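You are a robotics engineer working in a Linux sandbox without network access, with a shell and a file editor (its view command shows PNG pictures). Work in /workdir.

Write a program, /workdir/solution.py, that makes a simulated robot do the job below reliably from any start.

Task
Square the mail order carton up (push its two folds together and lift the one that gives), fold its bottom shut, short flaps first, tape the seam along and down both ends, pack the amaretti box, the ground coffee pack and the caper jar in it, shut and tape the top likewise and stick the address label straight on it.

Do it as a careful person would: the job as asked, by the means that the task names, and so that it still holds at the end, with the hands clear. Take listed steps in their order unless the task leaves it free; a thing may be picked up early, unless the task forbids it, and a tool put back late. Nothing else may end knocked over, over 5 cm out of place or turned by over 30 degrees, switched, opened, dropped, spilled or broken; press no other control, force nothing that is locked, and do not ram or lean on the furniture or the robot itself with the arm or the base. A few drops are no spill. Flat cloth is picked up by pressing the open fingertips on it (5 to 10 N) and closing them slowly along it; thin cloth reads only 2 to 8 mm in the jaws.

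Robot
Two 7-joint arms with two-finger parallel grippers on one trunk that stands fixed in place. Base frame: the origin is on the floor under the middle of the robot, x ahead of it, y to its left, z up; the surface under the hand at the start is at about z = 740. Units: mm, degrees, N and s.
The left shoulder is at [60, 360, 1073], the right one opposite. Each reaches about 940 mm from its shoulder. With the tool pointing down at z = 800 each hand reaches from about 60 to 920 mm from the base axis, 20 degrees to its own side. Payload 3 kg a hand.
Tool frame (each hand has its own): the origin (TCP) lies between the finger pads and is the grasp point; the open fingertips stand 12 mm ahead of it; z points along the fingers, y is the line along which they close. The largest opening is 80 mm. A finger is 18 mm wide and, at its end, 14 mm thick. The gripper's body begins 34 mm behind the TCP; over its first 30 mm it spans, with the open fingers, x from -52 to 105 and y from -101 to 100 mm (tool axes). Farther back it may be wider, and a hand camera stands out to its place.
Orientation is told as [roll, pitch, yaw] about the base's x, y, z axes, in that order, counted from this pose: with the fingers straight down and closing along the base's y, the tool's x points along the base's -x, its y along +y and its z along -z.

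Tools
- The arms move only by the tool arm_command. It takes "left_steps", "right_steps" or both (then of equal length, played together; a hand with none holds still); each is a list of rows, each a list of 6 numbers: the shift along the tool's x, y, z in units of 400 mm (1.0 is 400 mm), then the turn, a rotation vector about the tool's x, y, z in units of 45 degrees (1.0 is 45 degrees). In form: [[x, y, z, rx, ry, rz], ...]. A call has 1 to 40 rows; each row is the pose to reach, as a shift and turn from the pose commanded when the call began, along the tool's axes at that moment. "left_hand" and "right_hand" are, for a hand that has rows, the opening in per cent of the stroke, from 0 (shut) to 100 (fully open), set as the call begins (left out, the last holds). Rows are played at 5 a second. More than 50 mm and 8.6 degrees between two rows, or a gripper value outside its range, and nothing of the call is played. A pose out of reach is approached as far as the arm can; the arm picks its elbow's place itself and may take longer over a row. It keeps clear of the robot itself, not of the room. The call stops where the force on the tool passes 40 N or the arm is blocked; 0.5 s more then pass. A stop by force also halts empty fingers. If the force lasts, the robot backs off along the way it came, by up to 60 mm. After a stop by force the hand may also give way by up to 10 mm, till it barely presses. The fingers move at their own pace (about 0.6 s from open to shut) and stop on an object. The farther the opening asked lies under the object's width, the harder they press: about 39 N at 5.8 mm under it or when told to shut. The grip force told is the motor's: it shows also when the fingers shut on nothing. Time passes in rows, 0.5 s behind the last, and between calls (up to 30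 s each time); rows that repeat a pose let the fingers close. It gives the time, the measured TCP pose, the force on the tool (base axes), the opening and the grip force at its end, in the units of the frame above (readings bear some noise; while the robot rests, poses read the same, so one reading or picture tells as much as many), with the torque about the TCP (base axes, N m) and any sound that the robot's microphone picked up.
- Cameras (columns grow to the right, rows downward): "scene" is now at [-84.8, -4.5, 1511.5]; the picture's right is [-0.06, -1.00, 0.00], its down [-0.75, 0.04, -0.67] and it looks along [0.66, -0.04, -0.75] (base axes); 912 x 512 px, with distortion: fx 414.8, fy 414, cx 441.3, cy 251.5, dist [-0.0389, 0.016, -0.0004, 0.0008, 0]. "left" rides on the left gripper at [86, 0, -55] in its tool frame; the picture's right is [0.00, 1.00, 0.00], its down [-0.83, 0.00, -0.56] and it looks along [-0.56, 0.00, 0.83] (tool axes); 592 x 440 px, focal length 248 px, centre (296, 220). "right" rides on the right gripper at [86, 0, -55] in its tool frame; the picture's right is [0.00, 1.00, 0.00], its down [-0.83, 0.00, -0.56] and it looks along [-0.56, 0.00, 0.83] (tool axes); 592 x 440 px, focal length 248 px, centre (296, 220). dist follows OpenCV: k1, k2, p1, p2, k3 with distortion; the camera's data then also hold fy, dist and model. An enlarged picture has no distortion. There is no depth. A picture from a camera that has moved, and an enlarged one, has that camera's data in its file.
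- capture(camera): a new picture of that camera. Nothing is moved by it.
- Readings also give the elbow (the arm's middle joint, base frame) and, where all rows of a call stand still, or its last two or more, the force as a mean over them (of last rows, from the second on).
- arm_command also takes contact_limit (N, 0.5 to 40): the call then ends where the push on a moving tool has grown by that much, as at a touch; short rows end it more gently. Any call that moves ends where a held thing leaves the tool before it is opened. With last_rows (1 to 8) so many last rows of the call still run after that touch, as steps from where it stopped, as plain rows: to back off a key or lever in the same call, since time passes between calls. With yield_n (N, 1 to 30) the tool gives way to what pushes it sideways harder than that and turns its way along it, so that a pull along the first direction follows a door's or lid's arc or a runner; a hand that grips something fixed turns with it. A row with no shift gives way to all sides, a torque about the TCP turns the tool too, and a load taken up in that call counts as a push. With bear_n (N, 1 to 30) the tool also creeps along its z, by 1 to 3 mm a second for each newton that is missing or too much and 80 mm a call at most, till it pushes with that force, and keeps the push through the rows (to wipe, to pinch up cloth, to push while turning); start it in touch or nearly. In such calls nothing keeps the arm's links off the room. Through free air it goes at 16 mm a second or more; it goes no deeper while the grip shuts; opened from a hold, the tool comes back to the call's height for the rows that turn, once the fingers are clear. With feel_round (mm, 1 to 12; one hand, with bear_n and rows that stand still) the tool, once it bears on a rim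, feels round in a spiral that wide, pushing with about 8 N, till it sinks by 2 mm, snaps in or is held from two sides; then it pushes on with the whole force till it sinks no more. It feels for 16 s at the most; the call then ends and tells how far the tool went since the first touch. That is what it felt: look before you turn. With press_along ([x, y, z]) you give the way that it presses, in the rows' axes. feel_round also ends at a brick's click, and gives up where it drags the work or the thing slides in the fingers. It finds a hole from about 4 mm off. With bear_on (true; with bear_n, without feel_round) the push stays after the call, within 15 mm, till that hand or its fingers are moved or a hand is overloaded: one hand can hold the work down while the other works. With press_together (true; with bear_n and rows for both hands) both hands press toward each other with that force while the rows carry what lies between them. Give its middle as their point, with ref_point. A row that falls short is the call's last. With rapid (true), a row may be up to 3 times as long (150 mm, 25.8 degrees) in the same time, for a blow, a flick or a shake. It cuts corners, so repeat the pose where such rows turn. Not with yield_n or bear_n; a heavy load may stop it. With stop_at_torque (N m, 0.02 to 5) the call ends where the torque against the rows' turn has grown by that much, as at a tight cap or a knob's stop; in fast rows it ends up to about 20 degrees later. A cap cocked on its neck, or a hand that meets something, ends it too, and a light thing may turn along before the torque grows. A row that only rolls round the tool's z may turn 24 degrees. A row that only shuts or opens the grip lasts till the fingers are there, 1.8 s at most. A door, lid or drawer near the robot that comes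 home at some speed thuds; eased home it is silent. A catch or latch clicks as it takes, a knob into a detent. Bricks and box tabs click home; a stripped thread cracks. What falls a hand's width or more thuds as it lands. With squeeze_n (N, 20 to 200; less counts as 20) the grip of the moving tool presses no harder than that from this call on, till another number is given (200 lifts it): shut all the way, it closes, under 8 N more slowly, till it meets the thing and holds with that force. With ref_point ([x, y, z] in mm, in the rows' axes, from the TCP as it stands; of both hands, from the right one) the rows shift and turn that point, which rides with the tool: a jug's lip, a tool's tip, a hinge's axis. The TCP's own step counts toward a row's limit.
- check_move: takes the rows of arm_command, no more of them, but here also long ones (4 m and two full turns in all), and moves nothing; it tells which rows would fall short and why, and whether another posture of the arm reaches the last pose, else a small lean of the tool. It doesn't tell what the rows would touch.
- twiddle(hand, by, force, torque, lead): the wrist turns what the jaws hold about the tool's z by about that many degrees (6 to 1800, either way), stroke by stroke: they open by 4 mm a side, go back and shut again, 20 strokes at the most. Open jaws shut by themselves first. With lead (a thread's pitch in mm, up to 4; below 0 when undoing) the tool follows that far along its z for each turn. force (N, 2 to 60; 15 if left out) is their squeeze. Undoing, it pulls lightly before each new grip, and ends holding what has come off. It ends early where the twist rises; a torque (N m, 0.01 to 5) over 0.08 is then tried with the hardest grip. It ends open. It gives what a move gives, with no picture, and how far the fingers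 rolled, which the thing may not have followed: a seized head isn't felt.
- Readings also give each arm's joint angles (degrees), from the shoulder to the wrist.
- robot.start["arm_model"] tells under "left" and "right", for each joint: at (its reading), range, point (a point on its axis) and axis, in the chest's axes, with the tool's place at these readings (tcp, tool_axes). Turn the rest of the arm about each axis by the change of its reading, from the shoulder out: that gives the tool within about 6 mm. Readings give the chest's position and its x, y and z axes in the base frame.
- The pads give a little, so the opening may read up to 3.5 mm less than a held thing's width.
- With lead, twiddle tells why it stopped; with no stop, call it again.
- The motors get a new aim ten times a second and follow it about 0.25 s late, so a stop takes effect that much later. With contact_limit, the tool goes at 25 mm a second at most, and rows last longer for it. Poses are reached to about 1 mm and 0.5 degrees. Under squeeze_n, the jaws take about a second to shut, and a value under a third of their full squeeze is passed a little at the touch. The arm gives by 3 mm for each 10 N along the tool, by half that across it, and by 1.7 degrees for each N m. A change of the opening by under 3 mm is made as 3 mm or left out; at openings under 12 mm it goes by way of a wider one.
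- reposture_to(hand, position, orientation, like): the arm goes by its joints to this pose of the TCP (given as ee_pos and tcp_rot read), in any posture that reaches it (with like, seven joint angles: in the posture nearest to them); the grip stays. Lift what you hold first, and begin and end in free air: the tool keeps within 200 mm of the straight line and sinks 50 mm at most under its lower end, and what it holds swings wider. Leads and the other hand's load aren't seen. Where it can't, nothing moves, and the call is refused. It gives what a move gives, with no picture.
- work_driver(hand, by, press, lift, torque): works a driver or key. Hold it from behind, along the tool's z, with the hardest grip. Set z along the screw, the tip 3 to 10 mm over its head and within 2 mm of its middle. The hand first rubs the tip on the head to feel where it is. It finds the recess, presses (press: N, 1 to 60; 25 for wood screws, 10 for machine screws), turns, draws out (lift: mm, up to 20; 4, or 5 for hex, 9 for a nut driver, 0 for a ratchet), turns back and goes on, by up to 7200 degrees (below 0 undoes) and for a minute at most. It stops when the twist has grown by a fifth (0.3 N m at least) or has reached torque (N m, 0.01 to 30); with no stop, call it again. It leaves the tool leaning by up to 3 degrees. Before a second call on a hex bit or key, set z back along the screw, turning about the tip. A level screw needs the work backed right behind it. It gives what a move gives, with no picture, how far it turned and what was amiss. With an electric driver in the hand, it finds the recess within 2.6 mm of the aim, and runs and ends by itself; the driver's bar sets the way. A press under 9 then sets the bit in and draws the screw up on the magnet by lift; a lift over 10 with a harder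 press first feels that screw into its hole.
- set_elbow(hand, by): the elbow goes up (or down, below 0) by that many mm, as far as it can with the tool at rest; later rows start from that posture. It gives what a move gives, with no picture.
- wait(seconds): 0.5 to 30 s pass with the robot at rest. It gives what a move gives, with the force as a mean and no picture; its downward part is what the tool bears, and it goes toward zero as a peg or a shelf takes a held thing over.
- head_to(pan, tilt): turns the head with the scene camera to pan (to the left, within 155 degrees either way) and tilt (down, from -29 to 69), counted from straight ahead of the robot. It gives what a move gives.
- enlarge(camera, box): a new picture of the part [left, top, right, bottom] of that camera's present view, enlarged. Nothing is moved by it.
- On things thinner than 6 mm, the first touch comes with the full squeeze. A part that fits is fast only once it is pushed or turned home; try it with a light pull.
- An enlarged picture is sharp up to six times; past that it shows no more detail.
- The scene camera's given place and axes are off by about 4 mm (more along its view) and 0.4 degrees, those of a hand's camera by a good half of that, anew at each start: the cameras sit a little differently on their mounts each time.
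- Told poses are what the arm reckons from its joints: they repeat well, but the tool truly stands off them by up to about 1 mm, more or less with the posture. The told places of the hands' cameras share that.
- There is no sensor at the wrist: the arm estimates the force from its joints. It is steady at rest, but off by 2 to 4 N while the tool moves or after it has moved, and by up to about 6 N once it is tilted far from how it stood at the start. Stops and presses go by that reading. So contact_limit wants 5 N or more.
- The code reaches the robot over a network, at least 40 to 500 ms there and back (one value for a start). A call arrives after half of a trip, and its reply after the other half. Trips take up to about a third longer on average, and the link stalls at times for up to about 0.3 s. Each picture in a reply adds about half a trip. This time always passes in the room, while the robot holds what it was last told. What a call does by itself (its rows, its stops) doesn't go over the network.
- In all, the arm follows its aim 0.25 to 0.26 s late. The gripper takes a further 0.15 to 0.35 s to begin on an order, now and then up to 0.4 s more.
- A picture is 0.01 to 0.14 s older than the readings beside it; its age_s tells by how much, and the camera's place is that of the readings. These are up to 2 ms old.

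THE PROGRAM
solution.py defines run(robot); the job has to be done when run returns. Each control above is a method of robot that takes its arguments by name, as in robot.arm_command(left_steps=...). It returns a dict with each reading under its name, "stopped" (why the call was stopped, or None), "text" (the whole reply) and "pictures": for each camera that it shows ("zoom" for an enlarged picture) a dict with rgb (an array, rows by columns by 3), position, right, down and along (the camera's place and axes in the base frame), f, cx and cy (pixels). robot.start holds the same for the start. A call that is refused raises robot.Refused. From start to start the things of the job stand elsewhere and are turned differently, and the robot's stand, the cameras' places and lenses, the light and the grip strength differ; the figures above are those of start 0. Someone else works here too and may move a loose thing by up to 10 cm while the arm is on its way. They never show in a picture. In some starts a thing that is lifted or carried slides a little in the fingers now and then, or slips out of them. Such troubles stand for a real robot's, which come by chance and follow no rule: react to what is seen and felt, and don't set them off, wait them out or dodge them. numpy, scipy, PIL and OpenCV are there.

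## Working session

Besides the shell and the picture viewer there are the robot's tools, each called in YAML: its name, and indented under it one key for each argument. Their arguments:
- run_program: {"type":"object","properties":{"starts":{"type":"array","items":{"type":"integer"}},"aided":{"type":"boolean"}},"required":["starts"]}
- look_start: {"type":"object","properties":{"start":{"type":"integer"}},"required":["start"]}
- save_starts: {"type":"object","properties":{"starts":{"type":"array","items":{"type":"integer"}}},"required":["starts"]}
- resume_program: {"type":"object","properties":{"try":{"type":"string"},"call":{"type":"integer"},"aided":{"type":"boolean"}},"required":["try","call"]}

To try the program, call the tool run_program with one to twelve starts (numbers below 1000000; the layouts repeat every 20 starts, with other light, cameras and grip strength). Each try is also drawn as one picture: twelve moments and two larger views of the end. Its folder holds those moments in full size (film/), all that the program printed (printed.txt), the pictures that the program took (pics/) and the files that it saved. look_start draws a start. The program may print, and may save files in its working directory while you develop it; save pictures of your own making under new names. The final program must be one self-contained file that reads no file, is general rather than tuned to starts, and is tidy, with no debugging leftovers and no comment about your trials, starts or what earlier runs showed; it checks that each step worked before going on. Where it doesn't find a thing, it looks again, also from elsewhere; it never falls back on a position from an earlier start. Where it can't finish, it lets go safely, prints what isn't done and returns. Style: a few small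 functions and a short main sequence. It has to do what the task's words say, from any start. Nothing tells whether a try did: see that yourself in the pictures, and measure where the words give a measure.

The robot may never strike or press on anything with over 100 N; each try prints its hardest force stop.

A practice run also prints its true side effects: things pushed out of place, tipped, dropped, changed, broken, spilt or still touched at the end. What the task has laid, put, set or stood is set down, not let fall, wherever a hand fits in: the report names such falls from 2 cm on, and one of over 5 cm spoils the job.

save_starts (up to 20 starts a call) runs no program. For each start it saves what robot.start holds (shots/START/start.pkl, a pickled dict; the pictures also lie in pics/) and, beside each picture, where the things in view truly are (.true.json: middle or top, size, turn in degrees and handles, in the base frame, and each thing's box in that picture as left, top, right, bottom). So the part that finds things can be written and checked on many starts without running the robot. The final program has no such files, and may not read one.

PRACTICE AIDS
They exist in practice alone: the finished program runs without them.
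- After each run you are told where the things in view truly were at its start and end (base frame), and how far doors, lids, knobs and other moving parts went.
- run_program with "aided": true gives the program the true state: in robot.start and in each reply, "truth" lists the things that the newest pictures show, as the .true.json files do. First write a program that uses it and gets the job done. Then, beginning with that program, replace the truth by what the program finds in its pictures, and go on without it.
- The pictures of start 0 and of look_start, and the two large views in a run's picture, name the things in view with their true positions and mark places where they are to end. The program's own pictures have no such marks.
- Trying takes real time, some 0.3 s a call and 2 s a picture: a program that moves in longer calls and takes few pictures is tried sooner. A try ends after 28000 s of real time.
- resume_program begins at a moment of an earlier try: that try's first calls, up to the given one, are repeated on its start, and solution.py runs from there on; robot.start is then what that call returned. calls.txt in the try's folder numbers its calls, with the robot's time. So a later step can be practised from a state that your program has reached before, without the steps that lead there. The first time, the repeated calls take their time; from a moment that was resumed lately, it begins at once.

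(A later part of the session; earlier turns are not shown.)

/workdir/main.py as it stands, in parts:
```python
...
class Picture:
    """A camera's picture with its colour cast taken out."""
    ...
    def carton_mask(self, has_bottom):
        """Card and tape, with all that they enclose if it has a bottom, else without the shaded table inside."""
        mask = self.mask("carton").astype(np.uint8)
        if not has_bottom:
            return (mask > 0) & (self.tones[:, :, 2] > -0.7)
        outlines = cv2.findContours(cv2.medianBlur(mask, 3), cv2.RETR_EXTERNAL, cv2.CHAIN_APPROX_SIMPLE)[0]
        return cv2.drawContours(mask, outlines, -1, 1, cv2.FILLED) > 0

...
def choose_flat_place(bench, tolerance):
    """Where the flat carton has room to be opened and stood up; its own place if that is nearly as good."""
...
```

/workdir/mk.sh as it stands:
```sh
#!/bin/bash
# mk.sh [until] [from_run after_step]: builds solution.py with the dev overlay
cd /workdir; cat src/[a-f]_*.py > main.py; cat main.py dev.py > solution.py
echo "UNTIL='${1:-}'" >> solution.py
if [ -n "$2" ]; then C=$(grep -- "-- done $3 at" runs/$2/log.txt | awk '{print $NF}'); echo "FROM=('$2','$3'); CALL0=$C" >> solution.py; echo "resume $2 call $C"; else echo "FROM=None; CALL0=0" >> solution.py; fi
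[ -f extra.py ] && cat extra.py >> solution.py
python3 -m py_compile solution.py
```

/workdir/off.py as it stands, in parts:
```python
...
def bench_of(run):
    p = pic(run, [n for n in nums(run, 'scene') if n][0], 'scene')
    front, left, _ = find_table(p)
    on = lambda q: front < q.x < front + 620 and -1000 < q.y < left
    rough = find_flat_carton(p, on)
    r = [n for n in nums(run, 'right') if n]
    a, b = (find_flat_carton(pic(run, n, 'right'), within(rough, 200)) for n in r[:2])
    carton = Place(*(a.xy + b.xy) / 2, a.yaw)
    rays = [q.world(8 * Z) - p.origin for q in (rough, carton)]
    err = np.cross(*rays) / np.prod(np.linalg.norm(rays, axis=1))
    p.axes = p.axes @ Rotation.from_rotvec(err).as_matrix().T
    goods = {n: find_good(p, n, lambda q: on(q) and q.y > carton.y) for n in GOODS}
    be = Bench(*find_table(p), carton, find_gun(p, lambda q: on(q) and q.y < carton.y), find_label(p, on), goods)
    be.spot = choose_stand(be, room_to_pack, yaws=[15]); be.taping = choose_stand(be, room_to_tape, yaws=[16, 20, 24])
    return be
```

View /workdir/runs/090_start102/film.png

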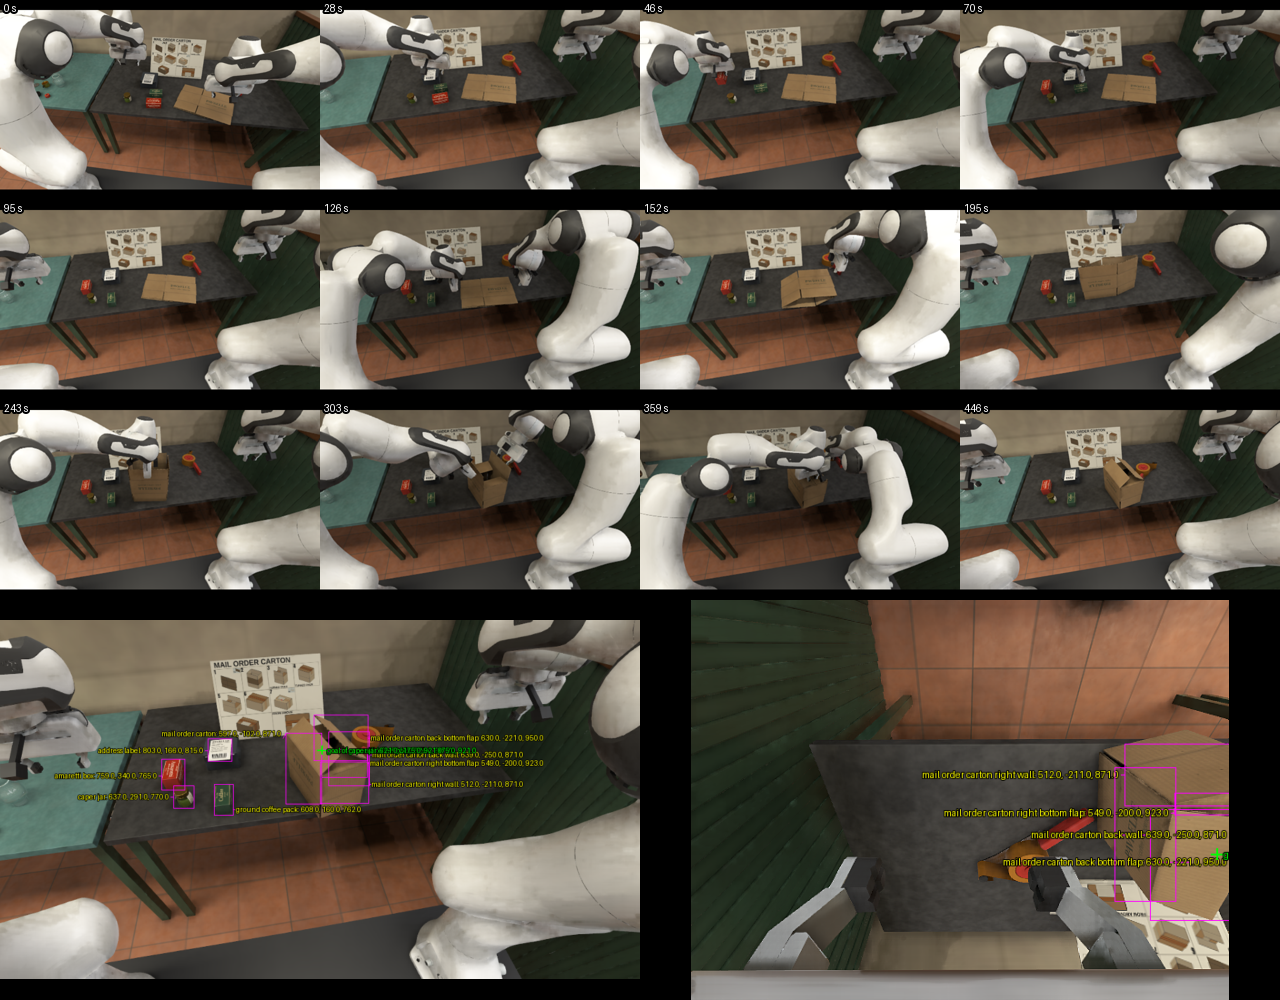

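View /workdir/runs/090_start117/film.png

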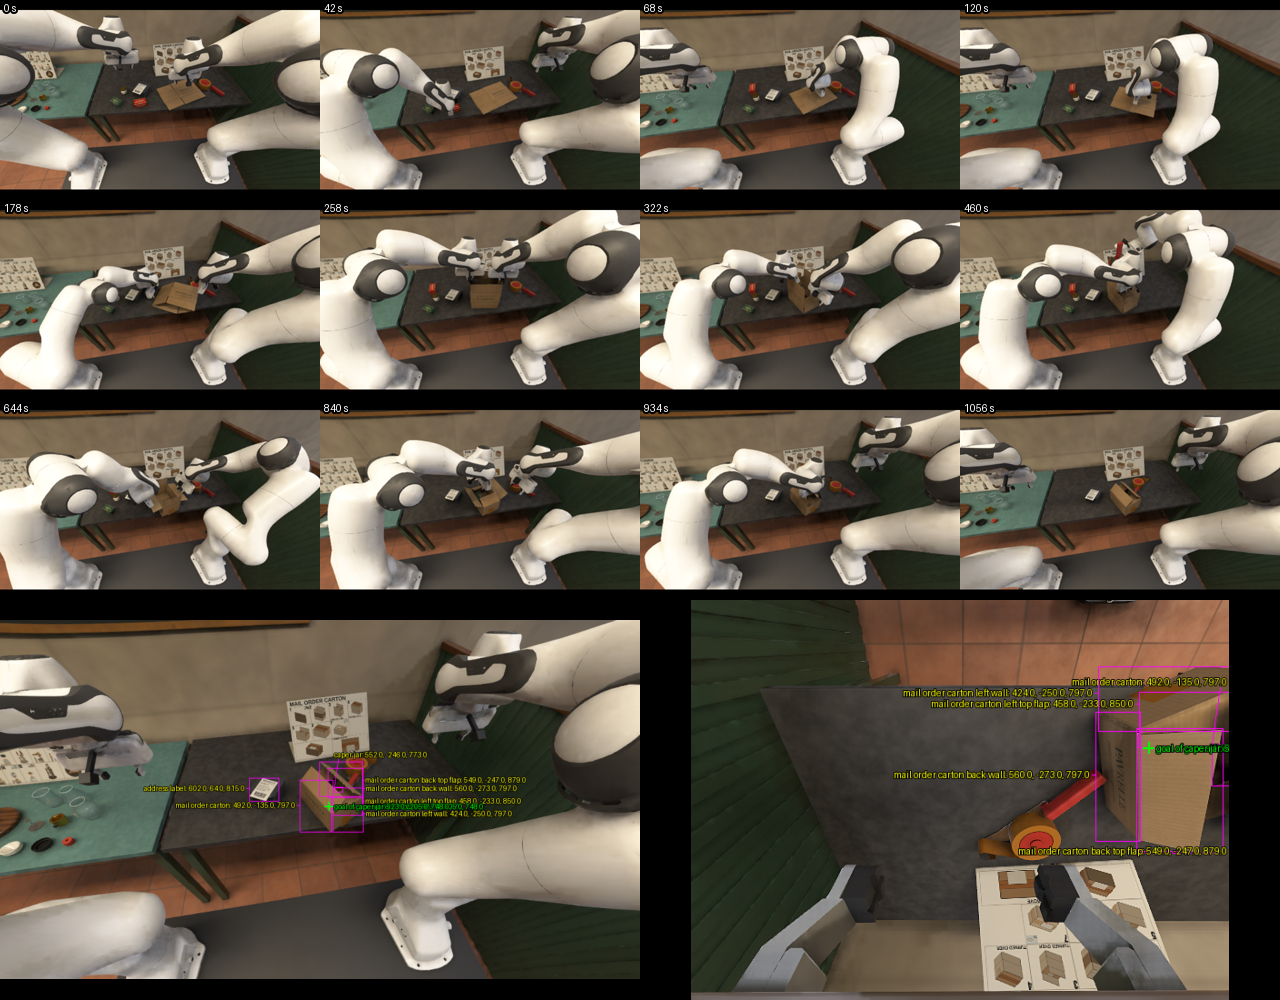

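```bash
cd /workdir; sed -i "s/a, b = (find_flat_carton(pic(run, n, 'right'), within(rough, 200)) for n in r\[:2\])/a, b = [c for c in (find_flat_carton(pic(run, n, 'right'), within(rough, 200)) for n in r[:4]) if c][:2]/" off.py
python3 - <<'E'
from off import *
for s in (100,110,103,102):
    b=bench_of('090_start%d'%s); print(s,'front',round(b.front),'spot',b.spot,'taping',b.taping, 'flat', choose_flat_place(b,1), b.carton)
E
for s in 100 110; do ls runs/090_start$s/pics/*.png | tail -16 | xargs -n1 basename | tr '\n' ' '; echo; tail -n 60 runs/090_start$s/calls.txt | awk '{printf "%s:%s:%s ", $1,$2,substr($4,1,3)}'; echo; done; ls runs/090_start100/film
```

```text
100 front 370 spot Place(x=550, y=-170, yaw=15) taping Place(x=555, y=-170, yaw=24) flat Place(x=510, y=-315, yaw=60) Place(x=np.float64(573.2200927734375), y=np.float64(-209.00794982910156), yaw=np.float64(33.94521484375))
110 front 322 spot Place(x=530, y=-170, yaw=15) taping Place(x=535, y=-230, yaw=24) flat Place(x=540, y=-195, yaw=105) Place(x=np.float64(498.3701477050781), y=np.float64(-106.93961334228516), yaw=np.float64(95.34479188919067))
103 front 366 spot Place(x=550, y=-170, yaw=15) taping Place(x=555, y=-170, yaw=24) flat Place(x=np.float64(560.1229553222656), y=np.float64(-201.85089874267578), yaw=np.float64(112.28421592712402)) Place(x=np.float64(560.1229553222656), y=np.float64(-201.85089874267578), yaw=np.float64(112.28421592712402))
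102 front 514 spot Place(x=620, y=-105, yaw=15) taping Place(x=620, y=-200, yaw=16) flat Place(x=630, y=-210, yaw=90) Place(x=np.float64(673.5543518066406), y=np.float64(-244.40886688232422), yaw=np.float64(71.66172790527344))
005_right.png 008_right.png 011_right.png 015_left.png 018_left.png 035_right.png 043_right.png 046_right.png 048_right.png 062_right.png 078_right.png 080_right.png 099_right.png 112_right.png 115_right.png 127_right.png 
50:136.9:arm 51:140.5:arm 52:141.8:wai 53:145.1:arm 54:147.0:arm 55:150.1:arm 56:152.1:arm 57:157.5:arm 58:161.0:arm 59:161.3:cap 60:162.8:arm 61:163.2:cap 62:166.6:arm 63:171.8:arm 64:172.1:che 65:177.7:arm 66:181.0:arm 67:188.7:arm 68:190.6:arm 69:194.3:arm 70:196.3:arm 71:199.9:arm 72:202.0:arm 73:206.6:arm 74:208.0:arm 75:210.1:arm 76:210.4:cap 77:213.3:arm 78:217.6:arm 79:220.6:arm 80:221.6:arm 81:224.2:arm 82:226.3:arm 83:227.8:arm 84:232.1:rep 85:233.5:arm 86:237.1:arm 87:237.5:cap 88:240.2:arm 89:240.5:cap 90:244.1:arm 91:248.7:arm 92:251.5:arm 93:252.7:arm 94:255.2:arm 95:257.2:arm 96:258.5:arm 97:262.8:rep 98:264.3:arm 99:267.9:arm 100:268.2:cap 101:272.5:arm 102:276.5:arm 103:279.3:arm 104:280.5:arm 105:282.9:arm 106:285.2:arm 107:286.6:arm 108:291.7:rep 109:293.1:arm 
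024_right.png 042_right.png 044_right.png 062_right.png 064_right.png 081_right.png 083_right.png 086_right.png 099_right.png 102_right.png 111_right.png 113_right.png 127_right.png 129_right.png 142_right.png 144_right.png 
65:161.1:arm 66:161.3:cap 67:164.4:arm 68:168.5:arm 69:171.5:arm 70:174.5:arm 71:178.8:arm 72:180.3:arm 73:183.0:arm 74:184.5:arm 75:189.5:arm 76:192.6:arm 77:192.8:cap 78:194.9:arm 79:195.1:cap 80:198.1:arm 81:200.0:arm 82:203.2:arm 83:205.1:arm 84:206.4:arm 85:208.9:arm 86:211.2:arm 87:211.4:cap 88:213.6:arm 89:213.8:cap 90:217.0:arm 91:221.8:arm 92:224.2:arm 93:227.3:arm 94:229.2:arm 95:232.7:arm 96:234.6:arm 97:239.5:arm 98:240.9:arm 99:243.2:arm 100:243.3:cap 101:244.7:arm 102:244.9:cap 103:247.7:arm 104:252.5:arm 105:254.9:arm 106:258.4:arm 107:260.4:arm 108:263.1:arm 109:265.0:arm 110:269.9:arm 111:271.2:arm 112:273.5:arm 113:273.7:cap 114:275.0:arm 115:275.2:cap 116:278.4:arm 117:283.2:arm 118:285.6:arm 119:289.1:arm 120:291.1:arm 121:294.5:arm 122:296.4:arm 123:301.5:arm 124:302.8:arm 
00_0s.png
01_23s.png
02_44s.png
03_57s.png
04_79s.png
05_103s.png
06_128s.png
07_158s.png
08_189s.png
09_213s.png
10_255s.png
11_293s.png
```

View /workdir/runs/090_start100/film.png

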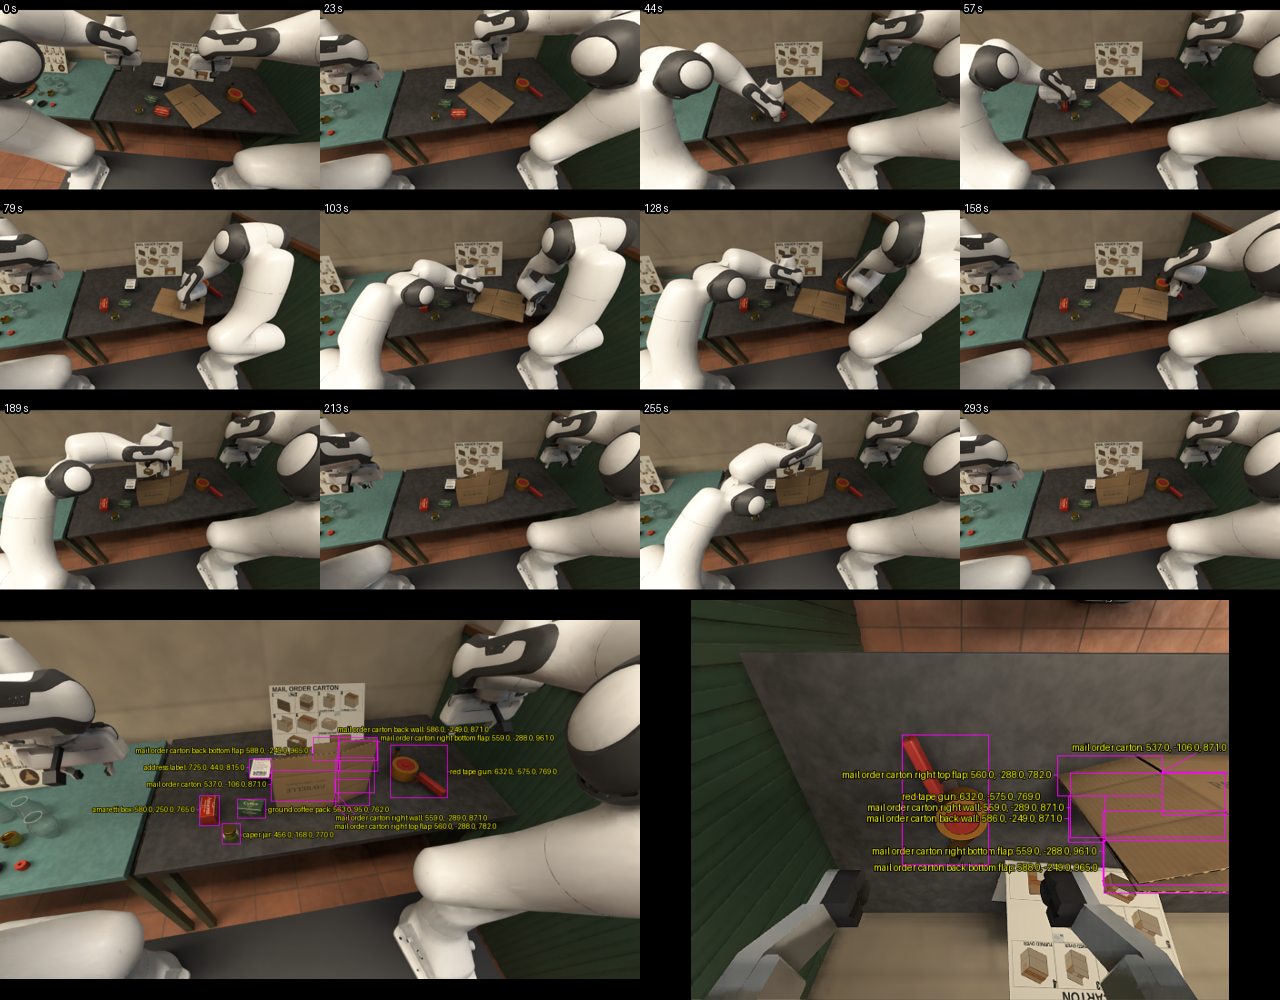

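```bash
cd /workdir
./mk.sh fold_short_bottom_flaps
```

```text
(no output)
```

run_program:
  starts: [100,110]
  aided: true

```text
start 100: the program ran to its end; ended at 275 s after 101 calls; force stops 0; side effects: none; picture: runs/091_start100/film.png
truly, at the start (base frame, mm): amaretti box middle [455.0, 7.0, 765.0], turned 80.0 degrees; mail order carton inside top [608.0, -127.0, 818.0], turned -147.0 degrees; ground coffee pack middle [563.0, 95.0, 762.0], turned -106.0 degrees; caper jar middle [456.0, 168.0, 770.0], turned 99.0 degrees; address label middle [725.0, 44.0, 815.0], turned -100.0 degrees; mail order carton back bottom flap middle [458.0, -173.0, 751.0], turned to 0.0 degrees (shut 90.0, open 0.0); mail order carton back wall middle [510.0, -251.0, 751.0], turned to 178.0 degrees (shut 90.0, open 0.0); mail order carton right bottom flap middle [431.0, -195.0, 744.0], turned to -0.0 degrees (shut 90.0, open 0.0); mail order carton back top flap middle [561.0, -329.0, 751.0], turned to 0.0 degrees (shut 90.0, open 0.0); mail order carton front bottom flap middle [583.0, -90.0, 742.0], turned to 0.0 degrees (shut 90.0, open 0.0); mail order carton left bottom flap middle [615.0, -74.0, 748.0], turned to 0.0 degrees (shut 90.0, open 0.0); mail order carton left wall middle [664.0, -149.0, 748.0], turned to 2.0 degrees (shut 90.0, open 0.0); label feeder middle [751.0, 40.0, 777.0], turned -100.0 degrees; mail order carton front top flap middle [687.0, -247.0, 742.0], turned to 0.0 degrees (shut 90.0, open 0.0); mail order carton left top flap middle [714.0, -224.0, 748.0], turned to 0.0 degrees (shut 90.0, open 0.0)
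truly, at the end (base frame, mm): mail order carton middle [526.0, -97.0, 871.0], turned -154.0 degrees; amaretti box middle [579.0, 250.0, 765.0], turned 180.0 degrees; mail order carton inside top [559.0, -166.0, 921.0], turned -154.0 degrees; ground coffee pack middle [563.0, 95.0, 762.0], turned -106.0 degrees; caper jar middle [456.0, 168.0, 770.0], turned 99.0 degrees; address label middle [725.0, 44.0, 815.0], turned -100.0 degrees; mail order carton front bottom flap middle [525.0, -96.0, 965.0], turned to -1.5 degrees (shut 90.0, open 0.0); mail order carton back bottom flap middle [589.0, -241.0, 965.0], turned to -6.3 degrees (shut 90.0, open 0.0); mail order carton right bottom flap middle [490.0, -201.0, 916.0], turned to 101.3 degrees (shut 90.0, open 0.0); mail order carton left bottom flap middle [623.0, -133.0, 916.0], turned to 100.8 degrees (shut 90.0, open 0.0); mail order carton right wall middle [456.0, -216.0, 871.0], turned to 87.4 degrees (shut 90.0, open 0.0); mail order carton back wall middle [587.0, -238.0, 871.0], turned to 92.6 degrees (shut 90.0, open 0.0); mail order carton left wall middle [657.0, -118.0, 871.0], turned to 87.4 degrees (shut 90.0, open 0.0); mail order carton right top flap middle [456.0, -216.0, 782.0], turned to 1.1 degrees (shut 90.0, open 0.0); mail order carton back top flap middle [587.0, -237.0, 778.0], turned to 1.2 degrees (shut 90.0, open 0.0); mail order carton front top flap middle [526.0, -97.0, 778.0], turned to 0.3 degrees (shut 90.0, open 0.0)
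truly, parts that move: mail order carton back bottom flap turns from 90 (shut) to 0 (open) degrees: 0 at the start, -16.6 to 0 on the way, -6.3 at the end; mail order carton back wall turns from 90 (shut) to 0 (open) degrees: 178 at the start, 45 to 178 on the way, 92.6 at the end; mail order carton right bottom flap turns from 90 (shut) to 0 (open) degrees: -0 at the start, -0.3 to 172 on the way, 101.3 at the end; mail order carton back top flap turns from 90 (shut) to 0 (open) degrees: 0 at the start, -0.9 to 1.2 on the way, 1.2 at the end; mail order carton front bottom flap turns from 90 (shut) to 0 (open) degrees: 0 at the start, -2.1 to 0.1 on the way, -1.5 at the end; mail order carton left bottom flap turns from 90 (shut) to 0 (open) degrees: 0 at the start, 0 to 168.2 on the way, 100.8 at the end; mail order carton left wall turns from 90 (shut) to 0 (open) degrees: 2 at the start, 2 to 135 on the way, 87.4 at the end; mail order carton front top flap turns from 90 (shut) to 0 (open) degrees: 0 at the start, 0 to 3.3 on the way, 0.3 at the end
reached fold_short_bottom_flaps call 101
clock 274.1 real 321 s

start 110: the program ran to its end; ended at 225 s after 93 calls; force stops 0; side effects: none; picture: runs/091_start110/film.png
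truly, at the start (base frame, mm): mail order carton middle [491.0, -32.0, 742.0], turned -84.0 degrees; amaretti box middle [415.0, 194.0, 765.0], turned 180.0 degrees; mail order carton inside top [441.0, -37.0, 818.0], turned -84.0 degrees; ground coffee pack middle [561.0, 309.0, 762.0], turned -104.0 degrees; caper jar middle [517.0, 158.0, 770.0], turned -14.0 degrees; address label middle [673.0, 139.0, 815.0], turned -57.0 degrees; carton leaflet middle [815.0, -175.0, 873.0], turned -82.0 degrees; mail order carton back top flap middle [599.0, -172.0, 751.0], turned to 0.0 degrees (shut 90.0, open 0.0); mail order carton back wall middle [505.0, -181.0, 751.0], turned to 178.0 degrees (shut 90.0, open 0.0); mail order carton front top flap middle [584.0, -23.0, 742.0], turned to 0.0 degrees (shut 90.0, open 0.0); mail order carton left top flap middle [577.0, 11.0, 748.0], turned to 0.0 degrees (shut 90.0, open 0.0); label feeder middle [694.0, 154.0, 777.0], turned -57.0 degrees; mail order carton back bottom flap middle [412.0, -191.0, 751.0], turned to 0.0 degrees (shut 90.0, open 0.0); mail order carton left wall middle [487.0, 3.0, 748.0], turned to 2.0 degrees (shut 90.0, open 0.0); mail order carton front bottom flap middle [397.0, -41.0, 742.0], turned to 0.0 degrees (shut 90.0, open 0.0); mail order carton left bottom flap middle [398.0, -6.0, 748.0], turned to 0.0 degrees (shut 90.0, open 0.0)
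truly, at the end (base frame, mm): mail order carton middle [520.0, -151.0, 871.0], turned -159.0 degrees; amaretti box middle [415.0, 194.0, 765.0], turned 180.0 degrees; mail order carton inside top [547.0, -222.0, 921.0], turned -159.0 degrees; ground coffee pack middle [561.0, 309.0, 762.0], turned -104.0 degrees; caper jar middle [517.0, 158.0, 770.0], turned -14.0 degrees; address label middle [673.0, 139.0, 815.0], turned -57.0 degrees; mail order carton back bottom flap middle [571.0, -304.0, 965.0], turned to -11.9 degrees (shut 90.0, open 0.0); mail order carton front bottom flap middle [520.0, -150.0, 965.0], turned to -0.9 degrees (shut 90.0, open 0.0); mail order carton right bottom flap middle [475.0, -251.0, 914.0], turned to 104.5 degrees (shut 90.0, open 0.0); mail order carton left bottom flap middle [614.0, -196.0, 914.0], turned to 104.0 degrees (shut 90.0, open 0.0); mail order carton right wall middle [440.0, -263.0, 871.0], turned to 87.3 degrees (shut 90.0, open 0.0); mail order carton back wall middle [568.0, -297.0, 871.0], turned to 92.7 degrees (shut 90.0, open 0.0); mail order carton left wall middle [649.0, -184.0, 871.0], turned to 87.3 degrees (shut 90.0, open 0.0); mail order carton right top flap middle [440.0, -263.0, 782.0], turned to 0.9 degrees (shut 90.0, open 0.0); mail order carton back top flap middle [568.0, -296.0, 778.0], turned to 1.1 degrees (shut 90.0, open 0.0); mail order carton front top flap middle [520.0, -151.0, 778.0], turned to 0.3 degrees (shut 90.0, open 0.0)
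truly, parts that move: mail order carton back top flap turns from 90 (shut) to 0 (open) degrees: 0 at the start, -1.3 to 1.1 on the way, 1.1 at the end; mail order carton back wall turns from 90 (shut) to 0 (open) degrees: 178 at the start, 45 to 178 on the way, 92.7 at the end; mail order carton front top flap turns from 90 (shut) to 0 (open) degrees: 0 at the start, 0 to 3.3 on the way, 0.3 at the end; mail order carton left top flap turns from 90 (shut) to 0 (open) degrees: 0 at the start, -2 to 0 on the way, -1.3 at the end; mail order carton back bottom flap turns from 90 (shut) to 0 (open) degrees: 0 at the start, -28.6 to 0 on the way, -11.9 at the end; mail order carton left wall turns from 90 (shut) to 0 (open) degrees: 2 at the start, 2 to 135 on the way, 87.3 at the end; mail order carton front bottom flap turns from 90 (shut) to 0 (open) degrees: 0 at the start, -2.2 to 0.3 on the way, -0.9 at the end; mail order carton left bottom flap turns from 90 (shut) to 0 (open) degrees: 0 at the start, 0 to 172 on the way, 104 at the end
reached fold_short_bottom_flaps call 93
clock 224.7 real 275 s
```

```bash
cd /workdir; cat lg.sh; ./lg.sh 091_start100 open_carton square_carton | cut -c1-210 | tail -42; echo; ./lg.sh 091_start110 stand_carton_up fold_short_bottom_flaps | cut -c1-210
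```

```text
#!/bin/bash
# lg.sh run [from_step] [to_step]: compact log
sed -n "/^== ${2:-}/,/^-- done ${3:-zzz}/p" /workdir/runs/$1*/log.txt | grep -v " rest:\| search:" | sed 's/  */ /g; s/\[ /[/g; s/ \]/]/g; s/\. / /g; s/\.\]/]/g; s/ t=[0-9]*//; s/the commanded pose.*//' | cut -c1-230
 saw flat carton (507.2 -309.4 61.1) err 0.5 0.2 0.1 match 0.98
[38] push_folds_together:872 l p[607.4 -129.6 827.7] r[0 -10 -119] F[0.1 -0.7 -0.2] T[13 2 0] o59.1 g0 e1214 | r p[408 -489.9 833.6] r[0 -10 61] F[1.6 0.8 -1.9] T[-18 21 14] o59.8 g0 e1385 
[39] push_folds_together:873 l p[607.8 -128.5 770.9] r[0 -10 -119] F[-0.2 -0.3 -0.8] T[2 -11 -5] o59.1 g0 e1181 | r p[408.2 -489.6 776.7] r[0 -10 61] F[0.1 0.2 -1.1] T[-16 16 3] o59.8 g0 e1354 
[40] push_folds_together:874 l p[604.4 -137.5 754] r[0 -9 -119] F[8.6 16.7 3] T[7 -24 -26] o59.1 g0 e1165 | r p[414.5 -477.4 777.2] r[0 -9 61] F[-10.3 -19.8 1] T[-9 18 18] o59.8 g0 e1354 
[41] push_folds_together:875 l p[600.8 -140.9 754] r[0 -10 -119] F[9.3 15.5 2] T[14 -12 -9] o59.1 g0 e1167 | r p[425.4 -458.6 842.2] r[0 -10 61] F[-5.5 -12.6 4.1] T[3 11 18] o59.8 g0 e1386 
[42] push_folds_together:876 l p[600.7 -141 754] r[0 -10 -119] F[8.7 15.7 3.1] T[21 1 -10] o59.1 g0 e1167 | r p[425.5 -458.7 842.3] r[0 -10 61] F[-5.8 -12.8 4.6] T[3 6 19] o59.8 g0 e1386 
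[43] push_folds_together:885 l p[598.8 -142.8 755.3] r[0 -25 -119] F[4.4 7 2.6] T[-6 20 -27] o59.1 g0 e1161 | r p[476.9 -365.3 904.2] r[0 -10 61] F[-3.2 -2.1 -2.3] T[-25 -19 -3] o59.8 g0 e1394 
[44] push_folds_together:886 r p[470.6 -375.1 916.3] r[0 -10 61] F[-1.1 -0.5 -1.5] T[-28 18 -11] o59.8 g0 e1397 
[45] push_folds_together:887 r p[431.9 -444.9 946.1] r[0 -10 61] F[0.5 2.3 -2.8] T[-26 17 -13] o59.8 g0 e1398 
[46] push_folds_together:888 l p[605.9 -128.6 853.1] r[0 -24 -119] F[0.7 -0.6 -0.2] T[10 -4 -3] o59.1 g0 e1222 
[49] picture right bbf=0 btf=0 bw=140 fbf=0 ftf=0 lbf=0 ltf=0 lw=39 rbf=0 I[490.0, -234.0, 818.0] -119.0 
 saw carton (505.7 -306.2 60.5) [41] match 0.98
-- done open_carton at call 49
== stand_carton_up
[51] picture right bbf=0 btf=0 bw=140 fbf=0 ftf=0 lbf=0 ltf=0 lw=39 rbf=0 I[490.0, -234.0, 818.0] -119.0 
 saw carton (505.7 -306.7 60.6) [40.1] match 0.98
[53] stand_carton_up:911 l p[380.7 -241.7 1001.4] r[25 0 -119] F[0.8 -0.1 -1.1] T[3 -2 -10] o49.7 g0 e1338 
[55] stand_carton_up:913 l p[401.2 -253.4 845] r[55 0 -119] F[1.3 0.6 0] T[13 -8 2] o49.7 g0 e1269 
[56] stand_carton_up:914 l p[401 -253.4 845.4] r[56 0 -120] F[2.4 -0.7 -0.2] T[19 -34 -8] o3.1 g36 e1269 
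[57] stand_carton_up:916 l p[599.7 -174.3 1008.7] r[0 0 -90] F[0.2 -0.1 -0.6] T[-7 -16 8] o3.1 g35 e1231 
[58] stand_carton_up:917 l p[599.9 -174.9 992.7] r[0 0 -90] F[0.7 -1.2 5.4] T[-6 2 1] o3.1 g36 e1228 
[59] stand_carton_up:918 l p[600 -174.7 993.3] r[0 0 -90] F[0.2 -0.1 0.3] T[1 -3 -2] o30.4 g0 e1228 
[60] stand_carton_up:919 l p[599.3 -174.5 1049.9] r[0 0 -90] F[0 -0.1 -0.2] T[2 8 -1] o30.4 g0 e1235 
[63] picture right bbf=-3 bw=152 fbf=0 ftf=1 lbf=0 lw=27 rbf=0 rtf=1 rw=27 C[567.5 -163 871] yaw 89.2 
 saw carton (570.0 -161.2 90.0) [26.8 -1.6 -3.9] match 0.98
-- done stand_carton_up at call 63
== square_carton
[65] picture right bbf=-3 bw=152 fbf=0 ftf=1 lbf=0 ltf=-1 lw=27 rbf=0 rtf=1 rw=27 C[567.5 -163 871] yaw 89.2 
 saw carton (570.0 -162.5 90.0) [28 -2.5 -2.5] match 0.97
[66] square_carton:937 l p[579.7 -59.9 1061.5] r[0 0 -62] F[0.4 -0.6 0.5] T[10 -3 6] o24.1 g0 e1329 | r p[561.1 -261.6 1060] r[0 0 -62] F[1 -0.4 -1.2] T[3 18 -9] o24.1 g0 e1394 
[67] square_carton:938 l p[578.9 -61.1 1026] r[0 0 -62] F[0.2 -0.3 0.1] T[-2 9 -5] o24.1 g0 e1322 | r p[560.9 -262.8 1025.2] r[0 0 -62] F[-0.4 0.6 -1.2] T[-4 0 2] o24.1 g0 e1393 
[68] square_carton:939 l p[578.9 -61.3 983.8] r[0 0 -62] F[0.5 -0.4 0.2] T[2 14 1] o24.1 g0 e1312 | r p[560.8 -262.9 982.5] r[0 0 -62] F[1 -0.2 0.6] T[-7 19 8] o24.1 g0 e1388 
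[69] square_carton:940 l p[575.9 -62.7 983.6] r[0 0 -62] F[0.8 0.6 -0.1] T[0 9 -1] o3.1 g35 e1314 | r p[563.4 -260.9 983.2] r[0 0 -62] F[-0.7 0.2 -0.1] T[-6 5 3] o3.1 g36 e1387 
[70] square_carton:941 l p[576 -62.7 983.6] r[0 0 -62] F[1 0.4 -0.1] T[-5 8 -3] o3.1 g36 e1314 | r p[563.4 -260.9 983.1] r[0 0 -62] F[-0.8 0.3 0] T[4 7 8] o3.1 g36 e1387 
[71] square_carton:942 l p[609.6 -48.7 995.6] r[0 0 33] F[-4.4 -0.6 0.4] T[10 13 -46] o3.8 g35 e1311 | r p[530.1 -275.9 995.3] r[0 0 33] F[6 0.7 -2] T[-36 -3 -72] o3.8 g35 e1396 
[72] square_carton:942 l p[600.6 -53.8 995.6] r[0 0 -9] F[0.3 2.1 -0.3] T[11 7 -4] o3.1 g36 e1311 | r p[539.1 -269.8 995] r[0 0 -9] F[1.1 -2.1 -1.2] T[-12 22 -2] o3.1 g36 e1394 
[73] square_carton:943 l p[600.5 -54.4 986.3] r[0 0 -9] F[-0.1 2.5 0.4] T[14 -5 4] o3.1 g36 e1310 | r p[539.3 -270.2 984.6] r[0 0 -9] F[0.3 -2.3 -1.1] T[-21 2 6] o3.1 g36 e1393 
[74] square_carton:944 l p[600.6 -54.1 986.1] r[0 0 -9] F[0 0.2 0.7] T[-2 4 13] o30.4 g0 e1310 | r p[539.3 -270 984.7] r[0 0 -9] F[0.6 0.2 -0.4] T[-10 -1 14] o30.4 g0 e1393 
[75] square_carton:945 l p[600.3 -54.1 1060.8] r[0 0 -9] F[0.5 0.3 -0.7] T[-1 7 0] o30.4 g0 e1324 | r p[539.1 -269.5 1059.8] r[0 0 -9] F[2.1 0.9 -0.1] T[-7 21 -1] o30.4 g0 e1398 
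[78] picture right bbf=-3 bw=91 fbf=0 ftf=0 lbf=0 ltf=-1 lw=88 rbf=0 rtf=1 rw=88 C[570 -160.5 871] yaw 82.3 
 saw carton (572.8 -160.2 82.0) [87.9 -1.3 -0.3] match 0.93
-- done square_carton at call 78

== stand_carton_up
[34] picture right bbf=0 btf=0 bw=141 fbf=0 ftf=0 lbf=0 ltf=0 lw=38 I[465.0, -144.0, 818.0] -73.0 
 saw carton (530.9 -184.3 106.3) [39] match 0.98
[36] stand_carton_up:911 l p[400.5 -228.7 998.8] r[25 0 -73] F[0.1 0.5 0] T[-7 -1 8] o48.1 g0 e1313 
[39] stand_carton_up:913 l p[420 -222.9 842.4] r[43 0 -74] F[0.8 -0.2 -1.1] T[-11 -16 25] o48.1 g0 e1247 
[40] stand_carton_up:914 l p[420 -222.1 843.1] r[44 0 -74] F[1.3 -0.4 1.3] T[21 -55 16] o3.3 g38 e1248 
[41] stand_carton_up:916 l p[577.7 -175.8 1009.2] r[0 0 -90] F[-0.3 -0.1 0.7] T[3 -13 -17] o3.3 g39 e1247 
[42] stand_carton_up:917 l p[577.9 -176.4 994.7] r[0 0 -90] F[2.1 -1.8 7.9] T[15 24 -7] o3.3 g38 e1244 
[43] stand_carton_up:918 l p[577.9 -176.1 996] r[0 0 -90] F[0.8 0 0.2] T[6 11 -6] o30.3 g0 e1243 
[44] stand_carton_up:919 l p[577.7 -175.9 1050.3] r[0 0 -90] F[1 -0.4 0] T[11 11 -10] o30.3 g0 e1254 
[47] picture right bbf=-8 bw=156 fbf=0 ftf=1 lbf=0 lw=23 rbf=0 rw=23 C[568 -160 871] yaw 89.0 
 saw carton (573.5 -163.2 90.3) [24.7 -1.6 -3.3] match 0.95
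-- done stand_carton_up at call 47
== square_carton
[49] picture right bbf=-8 btf=0 bw=156 fbf=0 ftf=1 lbf=0 lw=23 rbf=0 rtf=1 rw=23 C[568 -160 871] yaw 89.0 
 saw carton (574.5 -161.2 90.3) [24.4 0.6 -3.7] match 0.88
[50] square_carton:937 l p[582.8 -61.1 1059.9] r[0 0 -66] F[1.6 0.1 0.6] T[2 17 -15] o24.4 g0 e1324 | r p[566.7 -260.9 1059.8] r[0 0 -65] F[-1.2 -0.1 2.2] T[4 -14 -1] o24.1 g0 e1393 
[51] square_carton:938 l p[582.9 -61.5 1025] r[0 0 -66] F[0.1 -0.6 1.5] T[16 -2 -20] o24.4 g0 e1318 | r p[566.7 -260.5 1025.4] r[0 0 -65] F[-0.9 1.1 1.2] T[-13 -7 -9] o24.1 g0 e1392 
[52] square_carton:939 l p[582.8 -61 982.7] r[0 0 -66] F[0.3 0.4 1] T[-20 -4 13] o24.4 g0 e1308 | r p[566.6 -260.6 983.4] r[0 0 -65] F[-1.3 2.5 1.7] T[-20 -14 -13] o24.1 g0 e1387 
[53] square_carton:940 l p[579.9 -62.4 982.8] r[0 0 -66] F[0.9 1.3 0.6] T[-25 0 15] o3.3 g38 e1308 | r p[569.5 -259.7 983] r[0 0 -65] F[-3.2 0.7 1.7] T[-16 -24 -4] o3.3 g38 e1387 
[54] square_carton:941 l p[579.9 -62.4 982.8] r[0 0 -66] F[1 1.6 0.6] T[-27 -1 16] o3.3 g39 e1308 | r p[569.5 -259.7 983] r[0 0 -65] F[-3.2 0.4 1.6] T[-15 -24 -5] o3.3 g38 e1387 
[55] square_carton:942 l p[615.1 -48.8 994.3] r[0 0 32] F[-5.5 -2.9 0.5] T[8 7 -62] o4.1 g38 e1307 | r p[533.2 -275.2 995.4] r[0 0 32] F[5 3.9 0] T[-25 -10 -80] o3.7 g39 e1395 
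[56] square_carton:942 l p[605.7 -53.2 994.8] r[0 0 -9] F[1.6 0.6 -0.1] T[16 14 -12] o3.3 g38 e1307 | r p[543.9 -269.2 994.6] r[0 0 -9] F[0.5 -1.6 0.2] T[-10 0 -13] o3.3 g39 e1393 
[57] square_carton:943 l p[605.6 -52.9 984.5] r[0 0 -9] F[0.7 3 1.9] T[5 -7 -8] o3.3 g39 e1305 | r p[543.4 -268.6 985] r[0 0 -9] F[-0.9 -0.8 1.5] T[-26 -2 -10] o3.3 g38 e1393 
[58] square_carton:944 l p[605.6 -54.1 984.5] r[0 0 -9] F[0.9 0.9 2.4] T[-5 3 -3] o30.3 g0 e1305 | r p[543.3 -268.6 985] r[0 0 -9] F[-0.3 1.1 2.8] T[-15 -1 -7] o30.3 g0 e1393 
[59] square_carton:945 l p[606.3 -53.4 1059.2] r[0 0 -9] F[0.6 0.8 -0.6] T[-7 -8 -17] o30.3 g0 e1319 | r p[543 -268.4 1059.9] r[0 0 -9] F[0.9 -0.5 2.2] T[2 2 -10] o30.3 g0 e1397 
[62] picture right bbf=-8 bw=91 fbf=0 ftf=1 lbf=0 ltf=-1 lw=88 rbf=0 rtf=0 rw=88 C[572 -160.5 871] yaw 81.3 
[64] picture right bbf=-8 bw=91 fbf=0 ftf=1 lbf=0 lw=88 rbf=0 rw=88 C[572 -160.5 871] yaw 81.3 
 saw carton (574.5 -161.8 82.1) [88.3 -1.2 -1.1] match 0.88
-- done square_carton at call 64
== lift_to_taping_place
[66] picture right bbf=-8 bw=91 fbf=0 ftf=1 lbf=0 ltf=-1 lw=88 rbf=0 rtf=0 rw=88 C[572 -160.5 871] yaw 81.3 
[68] picture right bbf=-8 bw=91 fbf=0 ftf=1 lbf=0 lw=88 rbf=0 rw=88 C[572 -160.5 871] yaw 81.3 
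 saw carton (572.5 -173.2 85.1) [81 9.3 2.2] match 0.90
[70] lift_to_taping_place:962 l p[498.8 -155.2 1060.5] r[0 0 -95] F[-0.3 0.4 0.9] T[-12 -9 -11] o30.3 g0 e1324 
[71] lift_to_taping_place:963 l p[497.8 -154.8 984.8] r[0 0 -95] F[0.4 0 0.3] T[-1 2 -10] o30.3 g0 e1310 
[72] lift_to_taping_place:964 l p[498 -153.8 984.7] r[0 0 -95] F[0.4 0.3 0.4] T[-1 -4 -9] o3.3 g38 e1312 
[73] lift_to_taping_place:965 l p[516.1 -155.1 1002.8] r[0 0 -156] F[0.7 -0.5 -0.2] T[-7 4 -8] o3.3 g39 e1299 
[74] lift_to_taping_place:966 l p[516 -154.5 987.4] r[0 0 -156] F[1.1 0.9 0.4] T[-13 2 1] o3.3 g39 e1295 
[75] lift_to_taping_place:967 l p[516.1 -154.5 987.2] r[0 0 -156] F[1.6 0.1 0.1] T[-16 16 -6] o30.3 g0 e1295 
[76] lift_to_taping_place:968 l p[516.9 -155.3 1047] r[0 0 -156] F[0.3 -0.3 -1.4] T[-17 -8 -16] o30.3 g0 e1307 
[79] picture right bbf=-8 btf=0 bw=99 fbf=0 ftf=1 lbf=0 lw=80 rbf=0 rtf=0 rw=80 C[540.5 -224.5 871] yaw 23.9 
[81] picture right bbf=-8 bw=99 fbf=0 lbf=0 lw=80 rbf=0 rtf=0 rw=80 C[540.5 -224.5 871] yaw 23.9 
 saw carton (547.0 -227.5 23.9) [83 -3.5 -4.9] match 0.81
-- done lift_to_taping_place at call 81
== fold_short_bottom_flaps
[83] picture right bbf=-8 btf=0 bw=99 fbf=0 ftf=1 lbf=0 lw=80 rbf=0 rtf=0 rw=80 C[540.5 -224.5 871] yaw 23.9 
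[85] picture right bbf=-8 bw=99 fbf=0 lbf=0 lw=80 rbf=0 rtf=0 rw=80 C[540.5 -224.5 871] yaw 23.9 
 saw carton (547.0 -227.2 24.0) [82.5 -3.6 -4.8] match 0.81
[86] stroke_short_flaps:989 l p[344.3 -148.7 1065.2] r[0 -18 -66] F[-0.5 0.5 0.4] T[-3 -14 15] o79.9 g0 e1391 | r p[749.8 -304.6 1065.2] r[0 -18 114] F[-0.2 1.1 1.1] T[-18 -9 -18] o79.9 g0 e1300 
[87] stroke_short_flaps:990 l p[376.1 -295 976.2] r[0 -18 -66] F[0.1 0.3 0.8] T[6 -9 -1] o79.9 g0 e1290 | r p[717.8 -157.9 978.1] r[0 -18 114] F[-0.2 2.5 1.8] T[-16 -20 -10] o79.9 g0 e1299 
[88] stroke_short_flaps:992 l p[413.3 -277.7 896.9] r[0 -18 -66] F[4.5 1.5 0.1] T[-9 3 -7] o79.9 g0 e1257 | r p[681.9 -174.5 898.6] r[0 -18 114] F[-4.9 0.3 2.5] T[-24 -15 -21] o79.9 g0 e1301 
[89] stroke_short_flaps:993 l p[436.2 -268.5 964.4] r[0 -18 -66] F[-0.4 0.5 -1] T[-12 -16 0] o79.9 g0 e1282 | r p[657.3 -184.9 965.1] r[0 -18 114] F[-2.2 0.1 2.3] T[-8 -21 -23] o79.9 g0 e1338 
[90] stroke_short_flaps:994 l p[353 -144.6 1065] r[0 -18 -66] F[1.3 0.9 -0.9] T[-26 2 -12] o79.9 g0 e1390 | r p[741 -309.2 1065.7] r[0 -18 114] F[-0.3 2 -0.8] T[-26 0 -7] o79.9 g0 e1307 
[93] picture right bbf=-11 btf=1 bw=92 fbf=0 ftf=0 lbf=104 lw=87 rbf=104 rtf=0 rw=87 C[544.5 -223.5 871] yaw 20.7 
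 saw carton (555.0 -241.5 21.4) [89.6 108.8 4.5] match 0.84
-- done fold_short_bottom_flaps at call 93
```

```bash
cd /workdir; cat > tmask.py <<'E'
import sys, json, cv2, numpy as np
from main import *
def load(f):
    d = json.load(open(f[:-4] + '.json')); d['rgb'] = cv2.imread(f)[:, :, ::-1]
    return Picture(d, 'scene' not in f)
if __name__ == '__main__':
    rows = []
    for f in sys.argv[2:]:
        p = load(f); im = cv2.imread(f); mk = p.carton_mask(sys.argv[1] == '1')
        o = im.copy(); o[mk] = (0.5 * o[mk] + (0, 0, 127)).astype(np.uint8)
        rows.append(np.hstack([im[:300], o[:300]]))
    cv2.imwrite('v/m.png', np.vstack(rows))
E
python3 tmask.py 0 runs/091_start110/p066_right.png runs/091_start110/p079_right.png runs/091_start110/p093_right.png
```

```text
(no output)
```

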